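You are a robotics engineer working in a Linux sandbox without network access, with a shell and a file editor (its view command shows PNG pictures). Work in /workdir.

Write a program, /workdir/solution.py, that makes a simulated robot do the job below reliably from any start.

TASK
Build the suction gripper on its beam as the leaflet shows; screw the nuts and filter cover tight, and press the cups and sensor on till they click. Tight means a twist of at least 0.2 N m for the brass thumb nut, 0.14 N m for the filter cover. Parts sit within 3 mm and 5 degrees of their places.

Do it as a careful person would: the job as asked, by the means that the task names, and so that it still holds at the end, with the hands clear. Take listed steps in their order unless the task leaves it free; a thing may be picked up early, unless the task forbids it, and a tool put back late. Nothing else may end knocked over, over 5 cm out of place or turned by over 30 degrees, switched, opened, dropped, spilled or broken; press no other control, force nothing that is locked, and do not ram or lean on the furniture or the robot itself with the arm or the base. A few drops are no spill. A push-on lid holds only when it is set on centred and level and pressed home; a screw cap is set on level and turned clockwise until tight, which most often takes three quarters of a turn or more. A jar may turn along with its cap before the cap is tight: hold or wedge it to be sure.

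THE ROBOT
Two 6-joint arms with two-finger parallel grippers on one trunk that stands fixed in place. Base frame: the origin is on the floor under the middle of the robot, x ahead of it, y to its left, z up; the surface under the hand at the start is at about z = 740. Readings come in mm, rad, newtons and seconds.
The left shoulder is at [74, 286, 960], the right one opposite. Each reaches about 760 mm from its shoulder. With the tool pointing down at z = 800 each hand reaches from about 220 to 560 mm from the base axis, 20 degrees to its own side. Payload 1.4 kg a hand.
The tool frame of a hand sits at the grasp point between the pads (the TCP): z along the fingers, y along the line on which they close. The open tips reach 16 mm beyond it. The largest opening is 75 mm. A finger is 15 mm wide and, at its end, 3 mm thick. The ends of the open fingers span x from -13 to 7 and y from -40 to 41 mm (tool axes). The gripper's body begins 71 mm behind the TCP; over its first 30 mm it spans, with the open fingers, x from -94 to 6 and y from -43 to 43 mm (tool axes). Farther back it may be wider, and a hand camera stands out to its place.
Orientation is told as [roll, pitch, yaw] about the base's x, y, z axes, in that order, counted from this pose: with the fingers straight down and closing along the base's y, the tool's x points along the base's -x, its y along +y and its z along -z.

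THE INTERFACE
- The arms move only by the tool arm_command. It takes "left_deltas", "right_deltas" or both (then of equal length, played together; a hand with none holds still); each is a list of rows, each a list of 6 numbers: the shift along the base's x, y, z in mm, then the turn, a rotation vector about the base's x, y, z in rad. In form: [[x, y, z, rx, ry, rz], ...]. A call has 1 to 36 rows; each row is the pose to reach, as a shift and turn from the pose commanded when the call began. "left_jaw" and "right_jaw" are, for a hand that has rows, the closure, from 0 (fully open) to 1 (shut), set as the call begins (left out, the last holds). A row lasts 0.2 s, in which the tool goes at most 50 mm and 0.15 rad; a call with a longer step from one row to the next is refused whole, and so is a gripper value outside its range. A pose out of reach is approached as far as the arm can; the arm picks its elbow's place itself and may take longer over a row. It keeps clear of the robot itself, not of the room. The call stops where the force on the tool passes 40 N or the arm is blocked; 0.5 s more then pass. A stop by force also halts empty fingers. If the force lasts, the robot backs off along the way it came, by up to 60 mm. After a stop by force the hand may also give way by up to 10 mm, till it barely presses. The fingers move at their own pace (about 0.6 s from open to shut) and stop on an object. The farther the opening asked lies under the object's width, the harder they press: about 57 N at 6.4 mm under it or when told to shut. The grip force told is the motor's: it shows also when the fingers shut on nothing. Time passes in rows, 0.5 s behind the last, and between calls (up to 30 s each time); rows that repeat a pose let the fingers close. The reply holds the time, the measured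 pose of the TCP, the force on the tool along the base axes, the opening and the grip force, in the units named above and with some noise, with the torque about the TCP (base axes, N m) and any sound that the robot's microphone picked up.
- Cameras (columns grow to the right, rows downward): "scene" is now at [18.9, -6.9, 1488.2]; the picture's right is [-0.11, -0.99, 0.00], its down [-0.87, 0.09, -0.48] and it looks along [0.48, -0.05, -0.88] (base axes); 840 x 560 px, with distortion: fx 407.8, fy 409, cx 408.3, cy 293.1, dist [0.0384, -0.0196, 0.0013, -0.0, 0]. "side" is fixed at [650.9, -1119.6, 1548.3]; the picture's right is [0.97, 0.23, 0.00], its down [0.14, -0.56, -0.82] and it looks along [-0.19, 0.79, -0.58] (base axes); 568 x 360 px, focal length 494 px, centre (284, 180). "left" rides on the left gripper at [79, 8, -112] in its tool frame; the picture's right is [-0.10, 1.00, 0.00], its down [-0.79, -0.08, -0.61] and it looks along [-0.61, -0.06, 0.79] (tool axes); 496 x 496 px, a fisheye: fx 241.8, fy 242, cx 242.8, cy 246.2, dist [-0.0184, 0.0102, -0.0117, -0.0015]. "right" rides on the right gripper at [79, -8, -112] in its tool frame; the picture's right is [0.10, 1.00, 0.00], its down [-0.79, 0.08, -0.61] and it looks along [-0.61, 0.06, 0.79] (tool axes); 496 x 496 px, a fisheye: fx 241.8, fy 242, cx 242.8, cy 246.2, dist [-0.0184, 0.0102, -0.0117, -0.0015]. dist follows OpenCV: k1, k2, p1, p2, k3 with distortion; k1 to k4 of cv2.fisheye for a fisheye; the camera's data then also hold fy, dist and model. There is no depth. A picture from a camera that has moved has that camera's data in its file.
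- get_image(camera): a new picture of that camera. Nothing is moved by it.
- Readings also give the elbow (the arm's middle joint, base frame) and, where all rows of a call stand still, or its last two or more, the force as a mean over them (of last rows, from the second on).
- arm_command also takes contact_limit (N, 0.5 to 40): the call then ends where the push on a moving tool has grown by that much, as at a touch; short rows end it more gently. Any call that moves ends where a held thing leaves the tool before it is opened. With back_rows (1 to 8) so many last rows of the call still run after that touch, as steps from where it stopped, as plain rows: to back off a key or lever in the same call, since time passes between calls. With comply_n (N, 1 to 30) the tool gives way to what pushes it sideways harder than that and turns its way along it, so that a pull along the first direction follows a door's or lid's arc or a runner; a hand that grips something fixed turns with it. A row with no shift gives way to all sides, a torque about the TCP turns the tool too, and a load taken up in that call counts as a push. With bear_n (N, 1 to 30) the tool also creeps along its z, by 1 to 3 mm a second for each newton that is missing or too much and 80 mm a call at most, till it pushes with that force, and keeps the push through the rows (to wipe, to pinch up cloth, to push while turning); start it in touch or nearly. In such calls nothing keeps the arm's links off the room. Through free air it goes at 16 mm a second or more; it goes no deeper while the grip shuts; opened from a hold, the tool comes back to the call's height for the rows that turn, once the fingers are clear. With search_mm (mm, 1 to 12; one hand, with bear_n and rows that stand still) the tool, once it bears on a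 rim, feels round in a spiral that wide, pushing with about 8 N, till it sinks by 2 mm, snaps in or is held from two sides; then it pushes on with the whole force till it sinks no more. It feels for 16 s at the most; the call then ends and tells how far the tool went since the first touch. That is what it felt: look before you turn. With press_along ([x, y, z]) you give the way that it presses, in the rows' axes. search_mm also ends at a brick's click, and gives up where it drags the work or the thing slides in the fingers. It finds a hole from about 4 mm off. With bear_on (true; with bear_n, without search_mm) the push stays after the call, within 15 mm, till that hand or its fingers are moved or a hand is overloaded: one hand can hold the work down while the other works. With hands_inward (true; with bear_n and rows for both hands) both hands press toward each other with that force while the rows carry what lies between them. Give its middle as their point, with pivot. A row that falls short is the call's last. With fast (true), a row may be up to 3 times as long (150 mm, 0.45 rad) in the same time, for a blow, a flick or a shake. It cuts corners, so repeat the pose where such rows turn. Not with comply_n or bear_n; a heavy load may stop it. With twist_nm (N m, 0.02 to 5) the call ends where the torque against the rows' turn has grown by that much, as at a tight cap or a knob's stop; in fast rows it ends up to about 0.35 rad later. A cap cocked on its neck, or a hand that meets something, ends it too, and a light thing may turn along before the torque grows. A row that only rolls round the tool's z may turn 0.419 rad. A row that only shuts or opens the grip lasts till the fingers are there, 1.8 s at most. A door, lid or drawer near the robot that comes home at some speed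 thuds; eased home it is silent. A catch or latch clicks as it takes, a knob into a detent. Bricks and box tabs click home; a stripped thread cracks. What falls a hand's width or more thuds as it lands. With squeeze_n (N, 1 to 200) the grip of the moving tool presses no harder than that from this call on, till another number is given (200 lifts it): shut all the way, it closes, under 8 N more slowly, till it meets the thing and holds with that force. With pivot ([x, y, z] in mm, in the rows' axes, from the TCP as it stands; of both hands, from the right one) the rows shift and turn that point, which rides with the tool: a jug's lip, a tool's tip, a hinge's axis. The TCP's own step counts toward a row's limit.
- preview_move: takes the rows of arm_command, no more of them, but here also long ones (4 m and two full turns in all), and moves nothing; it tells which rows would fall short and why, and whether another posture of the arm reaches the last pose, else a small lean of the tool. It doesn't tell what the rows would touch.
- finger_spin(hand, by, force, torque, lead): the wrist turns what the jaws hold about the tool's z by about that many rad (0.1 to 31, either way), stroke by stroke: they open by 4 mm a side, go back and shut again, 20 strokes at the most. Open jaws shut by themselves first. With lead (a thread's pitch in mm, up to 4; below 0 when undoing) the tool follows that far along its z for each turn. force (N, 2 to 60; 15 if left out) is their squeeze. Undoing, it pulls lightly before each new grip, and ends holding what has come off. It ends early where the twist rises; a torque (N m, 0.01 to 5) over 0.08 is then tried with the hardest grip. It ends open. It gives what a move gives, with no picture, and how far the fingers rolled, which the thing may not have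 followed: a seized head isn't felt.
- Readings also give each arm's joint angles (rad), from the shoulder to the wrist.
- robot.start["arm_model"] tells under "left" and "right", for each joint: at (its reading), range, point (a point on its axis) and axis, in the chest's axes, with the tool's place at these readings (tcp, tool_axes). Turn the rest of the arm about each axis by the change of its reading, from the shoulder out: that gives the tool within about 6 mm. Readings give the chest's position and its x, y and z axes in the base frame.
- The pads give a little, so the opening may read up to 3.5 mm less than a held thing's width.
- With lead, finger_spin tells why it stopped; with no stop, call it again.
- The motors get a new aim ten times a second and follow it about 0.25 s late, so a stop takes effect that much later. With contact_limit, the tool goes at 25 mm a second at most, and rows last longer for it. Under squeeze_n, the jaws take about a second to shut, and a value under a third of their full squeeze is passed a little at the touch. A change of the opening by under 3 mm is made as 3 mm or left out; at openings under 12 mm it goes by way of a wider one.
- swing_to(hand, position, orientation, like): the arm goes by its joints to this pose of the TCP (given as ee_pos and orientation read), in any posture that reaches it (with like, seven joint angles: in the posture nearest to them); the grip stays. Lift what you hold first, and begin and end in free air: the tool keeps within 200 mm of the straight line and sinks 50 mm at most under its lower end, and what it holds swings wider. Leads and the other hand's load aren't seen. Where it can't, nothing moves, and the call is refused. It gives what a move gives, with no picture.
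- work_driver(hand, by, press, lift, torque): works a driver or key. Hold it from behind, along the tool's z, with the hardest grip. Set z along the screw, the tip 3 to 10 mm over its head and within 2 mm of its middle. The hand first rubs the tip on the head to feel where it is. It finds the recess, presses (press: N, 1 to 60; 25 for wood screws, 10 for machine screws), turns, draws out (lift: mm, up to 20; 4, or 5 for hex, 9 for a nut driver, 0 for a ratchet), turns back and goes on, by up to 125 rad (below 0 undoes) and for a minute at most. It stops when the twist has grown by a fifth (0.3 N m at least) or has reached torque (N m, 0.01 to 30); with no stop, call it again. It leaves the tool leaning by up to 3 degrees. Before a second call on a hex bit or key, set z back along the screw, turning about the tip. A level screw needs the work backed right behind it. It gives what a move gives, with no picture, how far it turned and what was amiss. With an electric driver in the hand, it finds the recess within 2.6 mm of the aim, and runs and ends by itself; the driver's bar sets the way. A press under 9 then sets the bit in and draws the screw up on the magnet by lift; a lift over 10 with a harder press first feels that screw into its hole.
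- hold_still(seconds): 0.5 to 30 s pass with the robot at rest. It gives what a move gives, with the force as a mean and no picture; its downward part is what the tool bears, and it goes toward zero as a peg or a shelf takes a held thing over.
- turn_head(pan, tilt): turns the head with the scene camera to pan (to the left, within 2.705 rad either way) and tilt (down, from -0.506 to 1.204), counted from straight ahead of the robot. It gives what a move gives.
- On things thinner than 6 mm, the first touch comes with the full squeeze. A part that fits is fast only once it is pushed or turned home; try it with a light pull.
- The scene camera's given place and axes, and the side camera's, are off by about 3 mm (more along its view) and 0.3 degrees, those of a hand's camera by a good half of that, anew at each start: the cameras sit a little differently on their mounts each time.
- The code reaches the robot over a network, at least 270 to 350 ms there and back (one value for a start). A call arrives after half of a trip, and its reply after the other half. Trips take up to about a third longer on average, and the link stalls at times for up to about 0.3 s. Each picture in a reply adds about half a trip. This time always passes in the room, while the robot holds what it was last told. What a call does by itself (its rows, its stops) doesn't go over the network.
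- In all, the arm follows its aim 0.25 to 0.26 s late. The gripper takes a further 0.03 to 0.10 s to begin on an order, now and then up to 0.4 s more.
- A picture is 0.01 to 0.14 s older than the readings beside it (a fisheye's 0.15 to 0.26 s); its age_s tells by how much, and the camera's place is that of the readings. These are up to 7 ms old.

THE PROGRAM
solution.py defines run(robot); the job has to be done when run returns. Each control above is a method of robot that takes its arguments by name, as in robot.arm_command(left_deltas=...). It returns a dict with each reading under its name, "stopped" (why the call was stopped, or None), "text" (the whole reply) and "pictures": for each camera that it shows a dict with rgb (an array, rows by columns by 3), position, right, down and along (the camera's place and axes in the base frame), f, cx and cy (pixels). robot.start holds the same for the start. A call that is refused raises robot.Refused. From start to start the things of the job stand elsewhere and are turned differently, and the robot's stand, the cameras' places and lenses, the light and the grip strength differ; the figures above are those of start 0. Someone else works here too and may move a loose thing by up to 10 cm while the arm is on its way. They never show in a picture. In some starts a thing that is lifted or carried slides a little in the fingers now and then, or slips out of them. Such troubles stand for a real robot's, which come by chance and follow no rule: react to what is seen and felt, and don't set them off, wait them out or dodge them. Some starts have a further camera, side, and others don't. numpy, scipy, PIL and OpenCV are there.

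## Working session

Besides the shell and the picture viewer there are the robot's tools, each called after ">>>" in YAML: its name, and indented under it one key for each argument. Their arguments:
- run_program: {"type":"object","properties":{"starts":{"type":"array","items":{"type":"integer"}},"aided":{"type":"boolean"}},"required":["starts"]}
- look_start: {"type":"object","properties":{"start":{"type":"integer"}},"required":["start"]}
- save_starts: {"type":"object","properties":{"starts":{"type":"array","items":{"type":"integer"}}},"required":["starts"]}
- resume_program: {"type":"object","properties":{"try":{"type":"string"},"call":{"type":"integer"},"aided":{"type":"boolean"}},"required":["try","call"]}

Start 0 reads:
t: 0.0
left_ee_pos: [270.2, 61.9, 978.5]
left_orientation: [-0.002, -0.028, -0.015]
left_contact_force: [0.0, 0.2, 0.4]
left_torque: [0.0, 0.0, 0.01]
left_opening: 75.0
left_grip_force: 0.0
left_joint angles: [0.763, 0.272, 0.0, 1.515, 1.332, 1.588, 0.747]
left_elbow: [126.1, 237.0, 1213.8]
right_ee_pos: [339.1, -203.0, 977.7]
right_orientation: [0.019, -0.011, 0.009]
right_contact_force: [0.4, -0.4, 0.7]
right_torque: [-0.01, -0.01, -0.02]
right_opening: 75.0
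right_grip_force: 0.1
right_joint angles: [0.286, 0.236, 0.0, 1.569, 1.321, 1.555, 0.278]
right_elbow: [138.0, -276.9, 1217.0]
chest position: [0.1, 0.2, 960.0]
chest axes: [[1.0, -0.0002, 0.0], [0.0002, 1.0, 0.0], [0.0, 0.0, 1.0]]
head pan, tilt: [-0.106, 1.068]
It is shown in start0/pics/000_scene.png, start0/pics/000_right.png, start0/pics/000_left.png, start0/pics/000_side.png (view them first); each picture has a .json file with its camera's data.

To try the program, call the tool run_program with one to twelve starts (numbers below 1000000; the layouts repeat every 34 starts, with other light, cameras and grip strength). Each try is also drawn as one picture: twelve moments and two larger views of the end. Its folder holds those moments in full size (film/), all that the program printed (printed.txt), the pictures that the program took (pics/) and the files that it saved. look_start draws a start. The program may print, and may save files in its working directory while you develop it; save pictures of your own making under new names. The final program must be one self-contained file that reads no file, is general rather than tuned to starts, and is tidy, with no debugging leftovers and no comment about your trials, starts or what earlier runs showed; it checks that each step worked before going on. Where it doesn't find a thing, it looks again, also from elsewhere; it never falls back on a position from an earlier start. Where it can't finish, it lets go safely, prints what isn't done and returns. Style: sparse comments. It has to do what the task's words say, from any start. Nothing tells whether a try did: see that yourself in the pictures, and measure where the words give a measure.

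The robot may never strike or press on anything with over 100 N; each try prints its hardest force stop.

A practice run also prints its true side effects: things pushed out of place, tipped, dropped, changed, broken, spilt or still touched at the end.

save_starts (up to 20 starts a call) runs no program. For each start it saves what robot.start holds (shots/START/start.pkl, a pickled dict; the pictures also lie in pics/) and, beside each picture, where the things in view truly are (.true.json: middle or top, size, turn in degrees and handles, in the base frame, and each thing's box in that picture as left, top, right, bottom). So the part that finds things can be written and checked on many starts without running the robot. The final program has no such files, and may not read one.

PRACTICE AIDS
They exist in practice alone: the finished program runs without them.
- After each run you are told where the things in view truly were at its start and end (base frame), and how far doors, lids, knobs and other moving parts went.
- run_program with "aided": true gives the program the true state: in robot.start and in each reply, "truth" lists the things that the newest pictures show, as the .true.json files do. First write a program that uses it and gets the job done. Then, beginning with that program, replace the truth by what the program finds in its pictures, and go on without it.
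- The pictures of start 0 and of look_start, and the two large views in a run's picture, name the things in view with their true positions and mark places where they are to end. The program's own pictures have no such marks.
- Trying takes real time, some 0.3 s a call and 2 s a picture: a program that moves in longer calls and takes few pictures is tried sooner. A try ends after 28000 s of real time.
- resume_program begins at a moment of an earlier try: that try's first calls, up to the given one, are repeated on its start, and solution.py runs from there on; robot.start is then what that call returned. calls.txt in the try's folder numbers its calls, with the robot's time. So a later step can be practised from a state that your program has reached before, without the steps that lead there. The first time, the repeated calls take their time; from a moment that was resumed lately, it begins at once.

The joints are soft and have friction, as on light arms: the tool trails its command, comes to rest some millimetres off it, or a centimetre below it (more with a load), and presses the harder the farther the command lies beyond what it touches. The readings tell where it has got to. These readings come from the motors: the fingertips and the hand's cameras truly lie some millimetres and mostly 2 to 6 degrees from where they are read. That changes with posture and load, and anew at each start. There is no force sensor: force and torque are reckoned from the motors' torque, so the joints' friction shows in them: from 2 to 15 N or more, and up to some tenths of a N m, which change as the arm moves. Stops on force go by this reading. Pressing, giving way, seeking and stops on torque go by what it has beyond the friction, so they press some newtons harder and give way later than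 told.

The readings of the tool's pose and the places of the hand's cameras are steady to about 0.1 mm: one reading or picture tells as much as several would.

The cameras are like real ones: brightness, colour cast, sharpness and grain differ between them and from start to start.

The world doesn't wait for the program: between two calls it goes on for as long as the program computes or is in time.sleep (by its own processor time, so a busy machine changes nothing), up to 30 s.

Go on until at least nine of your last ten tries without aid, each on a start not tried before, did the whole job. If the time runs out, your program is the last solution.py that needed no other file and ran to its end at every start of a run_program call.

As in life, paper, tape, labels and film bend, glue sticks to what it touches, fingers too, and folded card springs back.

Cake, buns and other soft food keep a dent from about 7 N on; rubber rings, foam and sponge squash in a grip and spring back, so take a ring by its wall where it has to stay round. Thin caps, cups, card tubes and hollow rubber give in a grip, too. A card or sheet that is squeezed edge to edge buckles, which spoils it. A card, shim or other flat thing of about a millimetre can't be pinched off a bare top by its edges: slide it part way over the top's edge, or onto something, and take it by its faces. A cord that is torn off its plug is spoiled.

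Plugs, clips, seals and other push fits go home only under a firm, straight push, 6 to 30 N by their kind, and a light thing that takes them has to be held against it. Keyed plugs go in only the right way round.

```bash
cd /workdir; ls -laR . | head -50; for f in start0/pics/*.json; do echo $f; cat $f; echo; done; nproc; free -g; python3 -c "import sys,cv2,scipy,numpy;print(sys.version,cv2.__version__,scipy.__version__,numpy.__version__)"; pip list 2>/dev/null
```

```text
.:
total 16
drwxr-xr-x  4 agent agent 4096 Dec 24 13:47 .
drwxr-xr-x 22 root  root  4096 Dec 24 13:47 ..
drwxr-xr-x  2 agent agent 4096 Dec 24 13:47 pics
drwxr-xr-x  3 agent agent 4096 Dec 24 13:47 start0

./pics:
total 8
drwxr-xr-x 2 agent agent 4096 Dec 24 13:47 .
drwxr-xr-x 4 agent agent 4096 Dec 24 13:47 ..

./start0:
total 12
drwxr-xr-x 3 agent agent 4096 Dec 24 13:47 .
drwxr-xr-x 4 agent agent 4096 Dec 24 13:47 ..
drwxr-xr-x 2 agent agent 4096 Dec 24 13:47 pics

./start0/pics:
total 1624
drwxr-xr-x 2 agent agent   4096 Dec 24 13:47 .
drwxr-xr-x 3 agent agent   4096 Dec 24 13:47 ..
-rw-r--r-- 1 agent agent    274 Jan  1  1970 000_left.json
-rw-r--r-- 1 agent agent 291509 Jan  1  1970 000_left.png
-rw-r--r-- 1 agent agent    274 Jan  1  1970 000_right.json
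-rw-r--r-- 1 agent agent 303466 Jan  1  1970 000_right.png
-rw-r--r-- 1 agent agent    269 Jan  1  1970 000_scene.json
-rw-r--r-- 1 agent agent 709007 Jan  1  1970 000_scene.png
-rw-r--r-- 1 agent agent    196 Jan  1  1970 000_side.json
-rw-r--r-- 1 agent agent 323312 Jan  1  1970 000_side.png
start0/pics/000_left.json
{"position": [188.1, 70.6, 1088.7], "right": [0.1135, 0.9935, 0.0004], "down": [0.7672, -0.0879, 0.6352], "along": [0.6312, -0.0718, -0.7723], "f": 241.8, "cx": 242.8, "cy": 246.2, "fy": 242.0, "dist": [-0.0184, 0.0102, -0.0117, -0.0015], "model": "fisheye", "age_s": 0.185}
start0/pics/000_right.json
{"position": [259.1, -214.0, 1089.6], "right": [-0.1049, 0.9943, 0.0184], "down": [0.7784, 0.0706, 0.6237], "along": [0.6188, 0.0797, -0.7814], "f": 241.8, "cx": 242.8, "cy": 246.2, "fy": 242.0, "dist": [-0.0184, 0.0102, -0.0117, -0.0015], "model": "fisheye", "age_s": 0.23}
start0/pics/000_scene.json
{"position": [18.9, -6.9, 1488.2], "right": [-0.1061, -0.9944, 0.0], "down": [-0.8717, 0.093, -0.4811], "along": [0.4784, -0.051, -0.8766], "f": 407.8, "cx": 408.3, "cy": 293.1, "fy": 409.0, "dist": [0.0384, -0.0196, 0.0013, -0.0, 0], "model": "radial", "age_s": 0.135}
start0/pics/000_side.json
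{"position": [650.9, -1119.6, 1548.3], "right": [0.9721, 0.2347, 0.0], "down": [0.1356, -0.5616, -0.8162], "along": [-0.1916, 0.7934, -0.5777], "f": 494.5, "cx": 284.0, "cy": 180.0, "age_s": 0.12}
2
               total        used        free      shared  buff/cache   available
Mem:               3           0           3           0           0           3
Swap:              0           0           0
3.13.15 (main, Aug  5 2026, 12:25:43) [GCC 15.3.0] 4.12.0 1.16.1 2.3.5
```

View /workdir/start0/pics/000_scene.png

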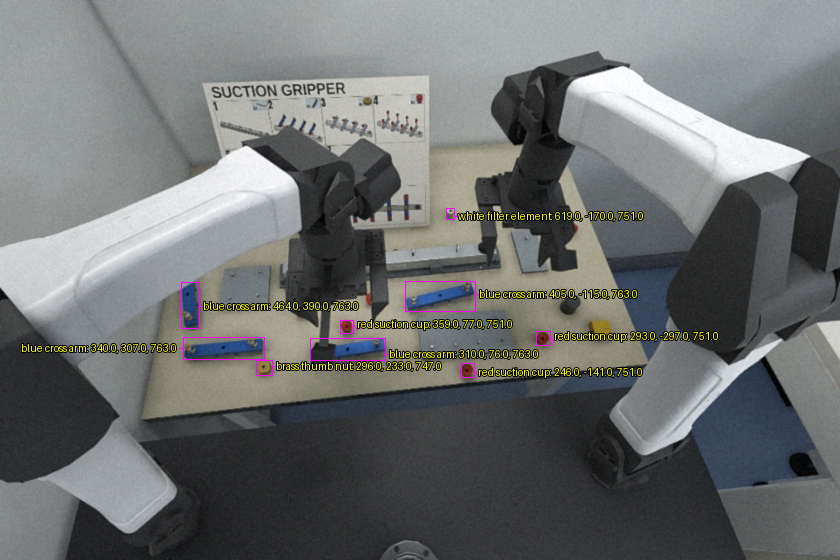

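View /workdir/start0/pics/000_right.png

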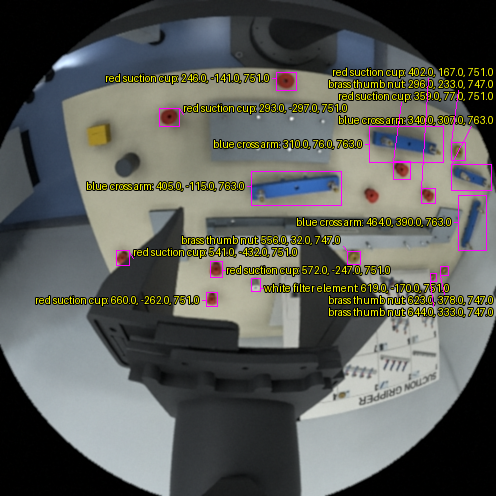

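View /workdir/start0/pics/000_left.png

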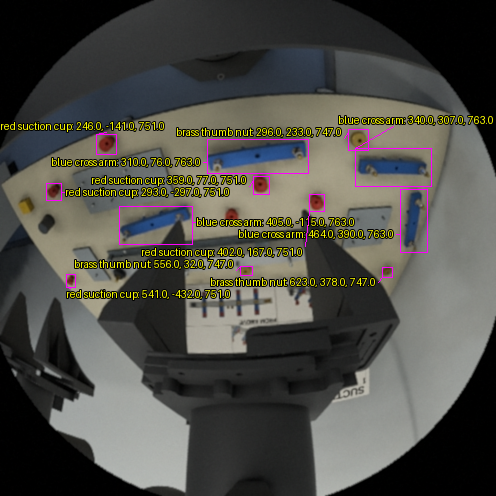

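View /workdir/start0/pics/000_side.png

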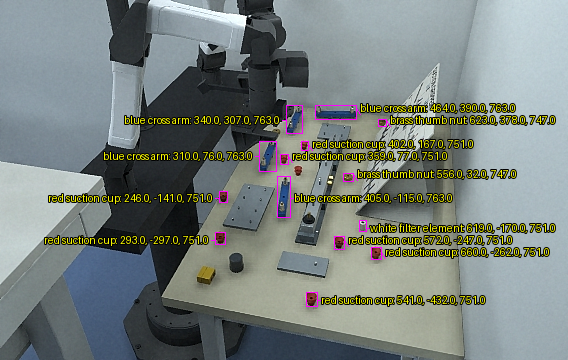

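>>> save_starts:
  starts: [0,1,2,3,4,5,6,7,8,9,10,11,12,13,14,15,16,17,18,19]

```text
shots/0: start.pkl, pics/000_scene.true.json, pics/000_right.true.json, pics/000_left.true.json, pics/000_side.true.json
shots/1: start.pkl, pics/000_scene.true.json, pics/000_right.true.json, pics/000_left.true.json, pics/000_side.true.json
shots/2: start.pkl, pics/000_scene.true.json, pics/000_right.true.json, pics/000_left.true.json, pics/000_side.true.json
shots/3: start.pkl, pics/000_scene.true.json, pics/000_right.true.json, pics/000_left.true.json, pics/000_side.true.json
shots/4: start.pkl, pics/000_scene.true.json, pics/000_right.true.json, pics/000_left.true.json, pics/000_side.true.json
shots/5: start.pkl, pics/000_scene.true.json, pics/000_right.true.json, pics/000_left.true.json, pics/000_side.true.json
shots/6: start.pkl, pics/000_scene.true.json, pics/000_right.true.json, pics/000_left.true.json, pics/000_side.true.json
shots/7: start.pkl, pics/000_scene.true.json, pics/000_right.true.json, pics/000_left.true.json, pics/000_side.true.json
shots/8: start.pkl, pics/000_scene.true.json, pics/000_right.true.json, pics/000_left.true.json, pics/000_side.true.json
shots/9: start.pkl, pics/000_scene.true.json, pics/000_right.true.json, pics/000_left.true.json, pics/000_side.true.json
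shots/10: start.pkl, pics/000_scene.true.json, pics/000_right.true.json, pics/000_left.true.json, pics/000_side.true.json
shots/11: start.pkl, pics/000_scene.true.json, pics/000_right.true.json, pics/000_left.true.json, pics/000_side.true.json
shots/12: start.pkl, pics/000_scene.true.json, pics/000_right.true.json, pics/000_left.true.json, pics/000_side.true.json
shots/13: start.pkl, pics/000_scene.true.json, pics/000_right.true.json, pics/000_left.true.json, pics/000_side.true.json
shots/14: start.pkl, pics/000_scene.true.json, pics/000_right.true.json, pics/000_left.true.json, pics/000_side.true.json
shots/15: start.pkl, pics/000_scene.true.json, pics/000_right.true.json, pics/000_left.true.json, pics/000_side.true.json
shots/16: start.pkl, pics/000_scene.true.json, pics/000_right.true.json, pics/000_left.true.json, pics/000_side.true.json
shots/17: start.pkl, pics/000_scene.true.json, pics/000_right.true.json, pics/000_left.true.json, pics/000_side.true.json
shots/18: start.pkl, pics/000_scene.true.json, pics/000_right.true.json, pics/000_left.true.json, pics/000_side.true.json
shots/19: start.pkl, pics/000_scene.true.json, pics/000_right.true.json, pics/000_left.true.json, pics/000_side.true.json
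```

>>> look_start:
  start: 1

```text
t: 0.0
left_ee_pos: [280.8, 428.4, 976.1]
left_orientation: [0.005, 0.03, 0.014]
left_contact_force: [0.8, -0.2, 0.6]
left_torque: [0.01, 0.02, -0.01]
left_opening: 75.1
left_grip_force: 0.0
left_joint angles: [-0.443, 0.108, 0.0, 1.733, 1.325, 1.588, -0.429]
left_elbow: [104.0, 320.9, 1221.9]
right_ee_pos: [336.9, -209.8, 977.8]
right_orientation: [0.003, -0.012, 0.005]
right_contact_force: [-0.3, 0.2, -0.4]
right_torque: [0.04, 0.0, 0.01]
right_opening: 75.1
right_grip_force: 0.0
right_joint angles: [0.274, 0.222, 0.0, 1.585, 1.321, 1.571, 0.269]
right_elbow: [135.0, -279.0, 1218.1]
chest position: [0.0, -0.0, 960.0]
chest axes: [[1.0, -0.0002, 0.0], [0.0002, 1.0, 0.0], [0.0, 0.0, 1.0]]
pictures: runs/002_start1/pics/000_scene.png, runs/002_start1/pics/000_right.png, runs/002_start1/pics/000_left.png, runs/002_start1/pics/000_side.png
```

```bash
cd /workdir; cat shots/0/pics/000_scene.true.json; echo; cat shots/0/pics/000_right.true.json; echo;  cat shots/0/pics/000_side.true.json; python3 -c "
import pickle
d=pickle.load(open('shots/0/start.pkl','rb'))
for k,v in d.items():
    if k=='pictures':
        for c,p in v.items(): print(c,{a:(b if a!='rgb' else b.shape) for a,b in p.items()})
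    else: print(k,repr(v))
"; ls shots/0/pics
```

```text
{"time_s": 0.0, "things": [{"name": "blue cross arm", "centre": [405.0, -115.0, 763.0], "size": [22.0, 140.0, 47.0], "yaw": 9.0, "tilt": 0, "foot_top_z": [740.0, 787.0], "box": [405, 281, 475, 311]}, {"name": "blue cross arm", "centre": [310.0, 76.0, 763.0], "size": [22.0, 140.0, 47.0], "yaw": -177.0, "tilt": 0, "foot_top_z": [740.0, 787.0], "box": [310, 338, 385, 360]}, {"name": "blue cross arm", "centre": [464.0, 390.0, 763.0], "size": [22.0, 140.0, 47.0], "yaw": -78.0, "tilt": 0, "foot_top_z": [740.0, 787.0], "box": [181, 282, 199, 328]}, {"name": "blue cross arm", "centre": [340.0, 307.0, 763.0], "size": [22.0, 140.0, 47.0], "yaw": 0.0, "tilt": 0, "foot_top_z": [740.0, 787.0], "box": [183, 337, 264, 359]}, {"name": "white filter element", "centre": [619.0, -170.0, 751.0], "size": [16.0, 15.0, 22.0], "yaw": -147.0, "tilt": 0, "foot_top_z": [740.0, 762.0], "box": [446, 208, 454, 219]}, {"name": "brass thumb nut", "centre": [623.0, 378.0, 747.0], "size": [26.0, 24.0, 14.0], "yaw": 13.0, "tilt": 0, "foot_top_z": [740.0, 754.0]}, {"name": "red suction cup", "centre": [541.0, -432.0, 751.0], "size": [22.0, 21.0, 23.0], "yaw": -36.0, "tilt": 0, "foot_top_z": [740.0, 763.0]}, {"name": "red suction cup", "centre": [660.0, -262.0, 751.0], "size": [22.0, 21.0, 23.0], "yaw": 101.0, "tilt": 0, "foot_top_z": [740.0, 763.0]}, {"name": "brass thumb nut", "centre": [556.0, 32.0, 747.0], "size": [26.0, 24.0, 14.0], "yaw": 22.0, "tilt": 0, "foot_top_z": [740.0, 754.0]}, {"name": "red suction cup", "centre": [293.0, -297.0, 751.0], "size": [22.0, 21.0, 23.0], "yaw": 53.0, "tilt": 0, "foot_top_z": [740.0, 763.0], "box": [536, 331, 550, 345]}, {"name": "red suction cup", "centre": [359.0, 77.0, 751.0], "size": [22.0, 21.0, 23.0],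 "yaw": 28.0, "tilt": 0, "foot_top_z": [740.0, 763.0], "box": [340, 320, 353, 333]}, {"name": "brass thumb nut", "centre": [296.0, 233.0, 747.0], "size": [26.0, 24.0, 14.0], "yaw": 169.0, "tilt": 0, "foot_top_z": [740.0, 754.0], "box": [256, 360, 272, 375]}, {"name": "red suction cup", "centre": [572.0, -247.0, 751.0], "size": [22.0, 21.0, 23.0], "yaw": 80.0, "tilt": 0, "foot_top_z": [740.0, 763.0]}, {"name": "red suction cup", "centre": [246.0, -141.0, 751.0], "size": [22.0, 21.0, 23.0], "yaw": -121.0, "tilt": 0, "foot_top_z": [740.0, 763.0], "box": [461, 363, 474, 377]}, {"name": "brass thumb nut", "centre": [644.0, 333.0, 747.0], "size": [26.0, 24.0, 14.0], "yaw": 169.0, "tilt": 0, "foot_top_z": [740.0, 754.0]}, {"name": "red suction cup", "centre": [402.0, 167.0, 751.0], "size": [22.0, 21.0, 23.0], "yaw": 134.0, "tilt": 0, "foot_top_z": [740.0, 763.0]}]}
{"time_s": 0.0, "things": [{"name": "blue cross arm", "centre": [405.0, -115.0, 763.0], "size": [22.0, 140.0, 47.0], "yaw": 9.0, "tilt": 0, "foot_top_z": [740.0, 787.0], "box": [251, 171, 341, 205]}, {"name": "blue cross arm", "centre": [310.0, 76.0, 763.0], "size": [22.0, 140.0, 47.0], "yaw": -177.0, "tilt": 0, "foot_top_z": [740.0, 787.0], "box": [369, 126, 443, 162]}, {"name": "blue cross arm", "centre": [464.0, 390.0, 763.0], "size": [22.0, 140.0, 47.0], "yaw": -78.0, "tilt": 0, "foot_top_z": [740.0, 787.0], "box": [458, 195, 486, 250]}, {"name": "blue cross arm", "centre": [340.0, 307.0, 763.0], "size": [22.0, 140.0, 47.0], "yaw": 0.0, "tilt": 0, "foot_top_z": [740.0, 787.0], "box": [451, 164, 491, 190]}, {"name": "white filter element", "centre": [619.0, -170.0, 751.0], "size": [16.0, 15.0, 22.0], "yaw": -147.0, "tilt": 0, "foot_top_z": [740.0, 762.0], "box": [251, 278, 260, 291]}, {"name": "brass thumb nut", "centre":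 [623.0, 378.0, 747.0], "size": [26.0, 24.0, 14.0], "yaw": 13.0, "tilt": 0, "foot_top_z": [740.0, 754.0], "box": [440, 266, 448, 275]}, {"name": "red suction cup", "centre": [541.0, -432.0, 751.0], "size": [22.0, 21.0, 23.0], "yaw": -36.0, "tilt": 0, "foot_top_z": [740.0, 763.0], "box": [116, 250, 129, 265]}, {"name": "red suction cup", "centre": [660.0, -262.0, 751.0], "size": [22.0, 21.0, 23.0], "yaw": 101.0, "tilt": 0, "foot_top_z": [740.0, 763.0], "box": [206, 292, 217, 306]}, {"name": "brass thumb nut", "centre": [556.0, 32.0, 747.0], "size": [26.0, 24.0, 14.0], "yaw": 22.0, "tilt": 0, "foot_top_z": [740.0, 754.0], "box": [347, 251, 360, 264]}, {"name": "red suction cup", "centre": [293.0, -297.0, 751.0], "size": [22.0, 21.0, 23.0], "yaw": 53.0, "tilt": 0, "foot_top_z": [740.0, 763.0], "box": [159, 108, 179, 126]}, {"name": "red suction cup", "centre": [359.0, 77.0, 751.0], "size": [22.0, 21.0, 23.0], "yaw": 28.0, "tilt": 0, "foot_top_z": [740.0, 763.0], "box": [393, 161, 410, 179]}, {"name": "brass thumb nut", "centre": [296.0, 233.0, 747.0], "size": [26.0, 24.0, 14.0], "yaw": 169.0, "tilt": 0, "foot_top_z": [740.0, 754.0], "box": [451, 142, 465, 160]}, {"name": "red suction cup", "centre": [572.0, -247.0, 751.0], "size": [22.0, 21.0, 23.0], "yaw": 80.0, "tilt": 0, "foot_top_z": [740.0, 763.0], "box": [210, 261, 222, 277]}, {"name": "red suction cup", "centre": [246.0, -141.0, 751.0], "size": [22.0, 21.0, 23.0], "yaw": -121.0, "tilt": 0, "foot_top_z": [740.0, 763.0], "box": [276, 72, 296, 90]}, {"name": "brass thumb nut", "centre": [644.0, 333.0, 747.0], "size": [26.0, 24.0, 14.0], "yaw": 169.0, "tilt": 0, "foot_top_z": [740.0, 754.0], "box": [430, 273, 436, 281]}, {"name": "red suction cup", "centre": [402.0, 167.0, 751.0], "size": [22.0, 21.0, 23.0], "yaw": 134.0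, "tilt": 0, "foot_top_z": [740.0, 763.0], "box": [421, 188, 435, 203]}]}
{"time_s": 0.0, "things": [{"name": "blue cross arm", "centre": [405.0, -115.0, 763.0], "size": [22.0, 140.0, 47.0], "yaw": 9.0, "tilt": 0, "foot_top_z": [740.0, 787.0], "box": [277, 176, 290, 217]}, {"name": "blue cross arm", "centre": [310.0, 76.0, 763.0], "size": [22.0, 140.0, 47.0], "yaw": -177.0, "tilt": 0, "foot_top_z": [740.0, 787.0], "box": [259, 141, 276, 171]}, {"name": "blue cross arm", "centre": [464.0, 390.0, 763.0], "size": [22.0, 140.0, 47.0], "yaw": -78.0, "tilt": 0, "foot_top_z": [740.0, 787.0], "box": [315, 105, 356, 119]}, {"name": "blue cross arm", "centre": [340.0, 307.0, 763.0], "size": [22.0, 140.0, 47.0], "yaw": 0.0, "tilt": 0, "foot_top_z": [740.0, 787.0], "box": [286, 105, 302, 133]}, {"name": "white filter element", "centre": [619.0, -170.0, 751.0], "size": [16.0, 15.0, 22.0], "yaw": -147.0, "tilt": 0, "foot_top_z": [740.0, 762.0], "box": [359, 220, 366, 231]}, {"name": "brass thumb nut", "centre": [623.0, 378.0, 747.0], "size": [26.0, 24.0, 14.0], "yaw": 13.0, "tilt": 0, "foot_top_z": [740.0, 754.0], "box": [378, 119, 386, 126]}, {"name": "red suction cup", "centre": [541.0, -432.0, 751.0], "size": [22.0, 21.0, 23.0], "yaw": -36.0, "tilt": 0, "foot_top_z": [740.0, 763.0], "box": [306, 292, 317, 306]}, {"name": "red suction cup", "centre": [660.0, -262.0, 751.0], "size": [22.0, 21.0, 23.0], "yaw": 101.0, "tilt": 0, "foot_top_z": [740.0, 763.0], "box": [371, 247, 381, 259]}, {"name": "brass thumb nut", "centre": [556.0, 32.0, 747.0], "size": [26.0, 24.0, 14.0], "yaw": 22.0, "tilt": 0, "foot_top_z": [740.0, 754.0], "box": [343, 173, 353, 181]}, {"name": "red suction cup", "centre": [293.0, -297.0, 751.0], "size": [22.0, 21.0, 23.0], "yaw": 53.0, "tilt": 0, "foot_top_z": [740.0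, 763.0], "box": [215, 232, 225, 244]}, {"name": "red suction cup", "centre": [359.0, 77.0, 751.0], "size": [22.0, 21.0, 23.0], "yaw": 28.0, "tilt": 0, "foot_top_z": [740.0, 763.0], "box": [280, 154, 288, 164]}, {"name": "brass thumb nut", "centre": [296.0, 233.0, 747.0], "size": [26.0, 24.0, 14.0], "yaw": 169.0, "tilt": 0, "foot_top_z": [740.0, 754.0]}, {"name": "red suction cup", "centre": [572.0, -247.0, 751.0], "size": [22.0, 21.0, 23.0], "yaw": 80.0, "tilt": 0, "foot_top_z": [740.0, 763.0], "box": [334, 236, 344, 249]}, {"name": "red suction cup", "centre": [246.0, -141.0, 751.0], "size": [22.0, 21.0, 23.0], "yaw": -121.0, "tilt": 0, "foot_top_z": [740.0, 763.0], "box": [219, 191, 227, 202]}, {"name": "brass thumb nut", "centre": [644.0, 333.0, 747.0], "size": [26.0, 24.0, 14.0], "yaw": 169.0, "tilt": 0, "foot_top_z": [740.0, 754.0]}, {"name": "red suction cup", "centre": [402.0, 167.0, 751.0], "size": [22.0, 21.0, 23.0], "yaw": 134.0, "tilt": 0, "foot_top_z": [740.0, 763.0], "box": [301, 141, 308, 150]}]}stopped None
text 't: 0.0\nleft_ee_pos: [270.2, 61.9, 978.5]\nleft_orientation: [-0.002, -0.028, -0.015]\nleft_contact_force: [0.0, 0.2, 0.4]\nleft_torque: [0.0, 0.0, 0.01]\nleft_opening: 75.0\nleft_grip_force: 0.0\nleft_joint angles: [0.763, 0.272, 0.0, 1.515, 1.332, 1.588, 0.747]\nleft_elbow: [126.1, 237.0, 1213.8]\nright_ee_pos: [339.1, -203.0, 977.7]\nright_orientation: [0.019, -0.011, 0.009]\nright_contact_force: [0.4, -0.4, 0.7]\nright_torque: [-0.01, -0.01, -0.02]\nright_opening: 75.0\nright_grip_force: 0.1\nright_joint angles: [0.286, 0.236, 0.0, 1.569, 1.321, 1.555, 0.278]\nright_elbow: [138.0, -276.9, 1217.0]\nchest position: [0.1, 0.2, 960.0]\nchest axes: [[1.0, -0.0002, 0.0], [0.0002, 1.0, 0.0], [0.0, 0.0, 1.0]]\nhead pan, tilt: [-0.106, 1.068]'
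t 0.0
left_ee_pos [270.2, 61.9, 978.5]
left_orientation [-0.002, -0.028, -0.015]
left_contact_force [0.0, 0.2, 0.4]
left_torque [0.0, 0.0, 0.01]
left_opening 75.0
left_grip_force 0.0
left_joint angles [0.763, 0.272, 0.0, 1.515, 1.332, 1.588, 0.747]
left_elbow [126.1, 237.0, 1213.8]
right_ee_pos [339.1, -203.0, 977.7]
right_orientation [0.019, -0.011, 0.009]
right_contact_force [0.4, -0.4, 0.7]
right_torque [-0.01, -0.01, -0.02]
right_opening 75.0
right_grip_force 0.1
right_joint angles [0.286, 0.236, 0.0, 1.569, 1.321, 1.555, 0.278]
right_elbow [138.0, -276.9, 1217.0]
chest position [0.1, 0.2, 960.0]
chest axes [[1.0, -0.0002, 0.0], [0.0002, 1.0, 0.0], [0.0, 0.0, 1.0]]
head pan, tilt [-0.106, 1.068]
scene {'position': array([  18.9,   -6.9, 1488.2]), 'right': array([-0.1061, -0.9944,  0.    ]), 'down': array([-0.8717,  0.093 , -0.4811]), 'along': array([ 0.4784, -0.051 , -0.8766]), 'f': 407.8, 'cx': 408.3, 'cy': 293.1, 'fy': 409.0, 'dist': array([ 0.0384, -0.0196,  0.0013, -0.    ,  0.    ]), 'model': 'radial', 'age_s': 0.135, 'rgb': (560, 840, 3)}
right {'position': array([ 259.1, -214. , 1089.6]), 'right': array([-0.1049,  0.9943,  0.0184]), 'down': array([0.7784, 0.0706, 0.6237]), 'along': array([ 0.6188,  0.0797, -0.7814]), 'f': 241.8, 'cx': 242.8, 'cy': 246.2, 'fy': 242.0, 'dist': array([-0.0184,  0.0102, -0.0117, -0.0015]), 'model': 'fisheye', 'age_s': 0.23, 'rgb': (496, 496, 3)}
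left {'position': array([ 188.1,   70.6, 1088.7]), 'right': array([1.135e-01, 9.935e-01, 4.000e-04]), 'down': array([ 0.7672, -0.0879,  0.6352]), 'along': array([ 0.6312, -0.0718, -0.7723]), 'f': 241.8, 'cx': 242.8, 'cy': 246.2, 'fy': 242.0, 'dist': array([-0.0184,  0.0102, -0.0117, -0.0015]), 'model': 'fisheye', 'age_s': 0.185, 'rgb': (496, 496, 3)}
side {'position': array([  650.9, -1119.6,  1548.3]), 'right': array([0.9721, 0.2347, 0.    ]), 'down': array([ 0.1356, -0.5616, -0.8162]), 'along': array([-0.1916,  0.7934, -0.5777]), 'f': 494.5, 'cx': 284.0, 'cy': 180.0, 'age_s': 0.12, 'rgb': (360, 568, 3)}
arm_model {'left': {'at': [0.76253, 0.27297, 0.0, 1.51547, 1.33116, 1.58773, 0.74735], 'range': [[-2.58309, 3.01942], [-1.53589, 2.05949], [0.0, 0.0], [0.03491, 3.05433], [-1.53589, 1.53589], [0.03491, 3.10669], [-2.05949, 2.05949]], 'point': [[60.0, 300.0, -40.9], [74.4, 286.2, 0.0], [74.4, 286.2, 0.0], [125.9, 237.0, 254.2], [308.3, 62.8, 259.9], [338.0, 34.4, 186.8], [310.4, 61.6, 150.6]], 'axis': [[0.0, 0.0, -1.0], [0.6908, 0.7231, 0.0], [0.0, 0.0, 0.0], [0.6908, 0.7231, 0.0], [0.6908, 0.7231, 0.0], [0.7229, -0.6906, 0.022], [-0.0276, 0.003, 0.9996]], 'slides': [False, False, False, False, False, False, False], 'tcp': [270.1, 61.9, 18.5], 'tool_axes': [[-0.9995, 0.0149, -0.0277], [0.015, 0.9999, -0.0026], [0.0276, -0.003, -0.9996]]}, 'right': {'at': [0.28571, 0.23492, 0.0, 1.56923, 1.32104, 1.55491, 0.27681], 'range': [[-2.58309, 3.01942], [-1.53589, 2.05949], [0.0, 0.0], [0.03491, 3.05433], [-1.53589, 1.53589], [0.03491, 3.10669], [-2.05949, 2.05949]], 'point': [[60.0, -300.0, -40.9], [79.2, -294.3, 0.0], [79.2, -294.3, 0.0], [138.1, -277.0, 256.7], [380.2, -206.0, 258.4], [419.2, -194.5, 185.1], [381.7, -204.9, 149.2]], 'axis': [[0.0, 0.0, 1.0], [-0.2818, 0.9595,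 0.0], [0.0, 0.0, 0.0], [-0.2818, 0.9595, 0.0], [-0.2818, 0.9595, 0.0], [-0.9594, -0.2817, -0.0163], [0.0112, 0.0198, -0.9997]], 'slides': [False, False, False, False, False, False, False], 'tcp': [339.2, -202.7, 17.7], 'tool_axes': [[-0.9999, -0.0088, -0.0113], [-0.009, 0.9998, 0.0197], [0.0112, 0.0198, -0.9997]]}}
000_left.json
000_left.png
000_left.true.json
000_right.json
000_right.png
000_right.true.json
000_scene.json
000_scene.png
000_scene.true.json
000_side.json
000_side.png
000_side.true.json
```

View /workdir/runs/002_start1/pics/000_scene.png

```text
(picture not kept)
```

>>> save_starts:
  starts: [20,21,22,23,24,25,26,27,28,29,30,31,32,33,34,35]

```text
shots/20: start.pkl, pics/000_scene.true.json, pics/000_right.true.json, pics/000_left.true.json, pics/000_side.true.json
shots/21: start.pkl, pics/000_scene.true.json, pics/000_right.true.json, pics/000_left.true.json, pics/000_side.true.json
shots/22: start.pkl, pics/000_scene.true.json, pics/000_right.true.json, pics/000_left.true.json, pics/000_side.true.json
shots/23: start.pkl, pics/000_scene.true.json, pics/000_right.true.json, pics/000_left.true.json, pics/000_side.true.json
shots/24: start.pkl, pics/000_scene.true.json, pics/000_right.true.json, pics/000_left.true.json, pics/000_side.true.json
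shots/25: start.pkl, pics/000_scene.true.json, pics/000_right.true.json, pics/000_left.true.json, pics/000_side.true.json
shots/26: start.pkl, pics/000_scene.true.json, pics/000_right.true.json, pics/000_left.true.json, pics/000_side.true.json
shots/27: start.pkl, pics/000_scene.true.json, pics/000_right.true.json, pics/000_left.true.json, pics/000_side.true.json
shots/28: start.pkl, pics/000_scene.true.json, pics/000_right.true.json, pics/000_left.true.json, pics/000_side.true.json
shots/29: start.pkl, pics/000_scene.true.json, pics/000_right.true.json, pics/000_left.true.json, pics/000_side.true.json
shots/30: start.pkl, pics/000_scene.true.json, pics/000_right.true.json, pics/000_left.true.json, pics/000_side.true.json
shots/31: start.pkl, pics/000_scene.true.json, pics/000_right.true.json, pics/000_left.true.json, pics/000_side.true.json
shots/32: start.pkl, pics/000_scene.true.json, pics/000_right.true.json, pics/000_left.true.json, pics/000_side.true.json
shots/33: start.pkl, pics/000_scene.true.json, pics/000_right.true.json, pics/000_left.true.json, pics/000_side.true.json
shots/34: start.pkl, pics/000_scene.true.json, pics/000_right.true.json, pics/000_left.true.json, pics/000_side.true.json
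shots/35: start.pkl, pics/000_scene.true.json, pics/000_right.true.json, pics/000_left.true.json, pics/000_side.true.json
```

```bash
cd /workdir; mkdir -p tmp; cat > tmp/surv.py <<'E'
import pickle,cv2,numpy as np,json,glob
ims=[]
for s in range(20):
    d=pickle.load(open(f'shots/{s}/start.pkl','rb'))
    p=d['pictures']['scene']
    print(s,list(d['pictures']),p['position'],p['along'],p['f'],p['rgb'].shape,p.get('model'),d.get('head pan, tilt'),d['pictures']['left']['f'],d['pictures']['left']['rgb'].shape, d['pictures']['left'].get('model'),d['chest position'])
    im=cv2.resize(p['rgb'][:,:,::-1],(630,420)).copy()
    cv2.putText(im,str(s),(10,30),0,1,(0,255,255),2)
    ims.append(im)
for k in range(0,18,9):
    cv2.imwrite(f'tmp/surv{k}.png',np.vstack([np.hstack(ims[k+3*i:k+3*i+3]) for i in range(3)]))
E
python3 tmp/surv.py
```

```text
0 ['scene', 'right', 'left', 'side'] [  18.9   -6.9 1488.2] [ 0.4784 -0.051  -0.8766] 407.8 (560, 840, 3) radial [-0.106, 1.068] 241.8 (496, 496, 3) fisheye [0.1, 0.2, 960.0]
1 ['scene', 'right', 'left', 'side'] [ 650.5 -870.1 1081.4] [-0.2815  0.9227 -0.2635] 698.3 (560, 840, 3) radial None 241.8 (496, 496, 3) fisheye [0.0, -0.0, 960.0]
2 ['scene', 'right', 'left', 'side'] [  425.7 -1252.3  1202.1] [ 0.0289  0.9609 -0.2753] 769.1 (560, 840, 3) radial None 241.8 (496, 496, 3) fisheye [-0.2, -0.0, 960.0]
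3 ['scene', 'right', 'left', 'side'] [ 569.1 -805.8 1290.3] [-0.1918  0.827  -0.5284] 608.1 (560, 840, 3) radial None 241.8 (496, 496, 3) fisheye [-0.1, -0.1, 960.0]
4 ['scene', 'right', 'left', 'side'] [ 605.  -871.8 1101.1] [-0.2237  0.9329 -0.2823] 703.5 (560, 840, 3) radial None 241.8 (496, 496, 3) fisheye [-0.1, 0.1, 959.8]
5 ['scene', 'right', 'left', 'side'] [ 136.5 -798.1 1286.6] [ 0.2579  0.8275 -0.4988] 701.9 (560, 840, 3) radial None 241.8 (496, 496, 3) fisheye [0.0, -0.1, 959.9]
6 ['scene', 'right', 'left', 'side'] [ 118.2 -829.8 1199.1] [ 0.3784  0.8307 -0.4084] 738.5 (560, 840, 3) radial None 241.8 (496, 496, 3) fisheye [0.2, 0.0, 959.8]
7 ['scene', 'right', 'left', 'side'] [ 774.3 -815.4 1163.3] [-0.4419  0.8301 -0.3401] 742.6 (560, 840, 3) radial None 241.8 (496, 496, 3) fisheye [0.0, -0.0, 959.9]
8 ['scene', 'right', 'left', 'side'] [ 282.8 -887.4 1117.5] [ 0.2207  0.9327 -0.2854] 746.6 (560, 840, 3) radial None 241.8 (496, 496, 3) fisheye [-0.0, -0.2, 959.9]
9 ['scene', 'right', 'left', 'side'] [ 365.9 -885.4 1166.2] [ 0.0633  0.9248 -0.3751] 651.8 (560, 840, 3) radial None 241.8 (496, 496, 3) fisheye [0.0, -0.0, 960.1]
10 ['scene', 'right', 'left', 'side'] [  14.2    2.4 1483.6] [ 0.4169  0.0168 -0.9088] 372.1 (560, 840, 3) radial [0.04, 1.14] 241.8 (496, 496, 3) fisheye [-0.0, 0.1, 959.9]
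11 ['scene', 'right', 'left', 'side'] [ 158.8 -826.6 1290.7] [ 0.2933  0.7995 -0.5241] 769.1 (560, 840, 3) radial None 241.8 (496, 496, 3) fisheye [0.1, -0.0, 960.1]
12 ['scene', 'right', 'left', 'side'] [ 157.7 -804.  1139.9] [ 0.289   0.8936 -0.3433] 660.1 (560, 840, 3) radial None 241.8 (496, 496, 3) fisheye [0.1, 0.2, 959.9]
13 ['scene', 'right', 'left', 'side'] [ 261.9 -823.8 1293.2] [ 0.232   0.8444 -0.4829] 688.4 (560, 840, 3) radial None 241.8 (496, 496, 3) fisheye [-0.0, 0.1, 960.0]
14 ['scene', 'right', 'left', 'side'] [ 379.9 -905.5 1201.7] [ 0.0615  0.9116 -0.4065] 661.5 (560, 840, 3) radial None 241.8 (496, 496, 3) fisheye [-0.0, -0.1, 959.9]
15 ['scene', 'right', 'left', 'side'] [  414.8 -1265.9  1348.1] [-0.0224  0.9171 -0.3981] 769.1 (560, 840, 3) radial None 241.8 (496, 496, 3) fisheye [-0.2, 0.1, 960.1]
16 ['scene', 'right', 'left', 'side'] [ 467.9 -921.1 1139.6] [ 0.0769  0.9465 -0.3133] 729.4 (560, 840, 3) radial None 241.8 (496, 496, 3) fisheye [-0.1, 0.1, 959.9]
17 ['scene', 'right', 'left', 'side'] [ 341.4 -912.8 1068.2] [ 0.0162  0.9673 -0.253 ] 691.4 (560, 840, 3) radial None 241.8 (496, 496, 3) fisheye [-0.0, -0.0, 959.9]
18 ['scene', 'right', 'left', 'side'] [ 503.6 -899.2 1242.9] [-0.036   0.9024 -0.4293] 698.3 (560, 840, 3) radial None 241.8 (496, 496, 3) fisheye [-0.1, 0.1, 960.0]
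19 ['scene', 'right', 'left', 'side'] [ 159.1 -865.8 1170.8] [ 0.3032  0.8864 -0.3498] 715.2 (560, 840, 3) radial None 241.8 (496, 496, 3) fisheye [-0.2, -0.0, 960.1]
```

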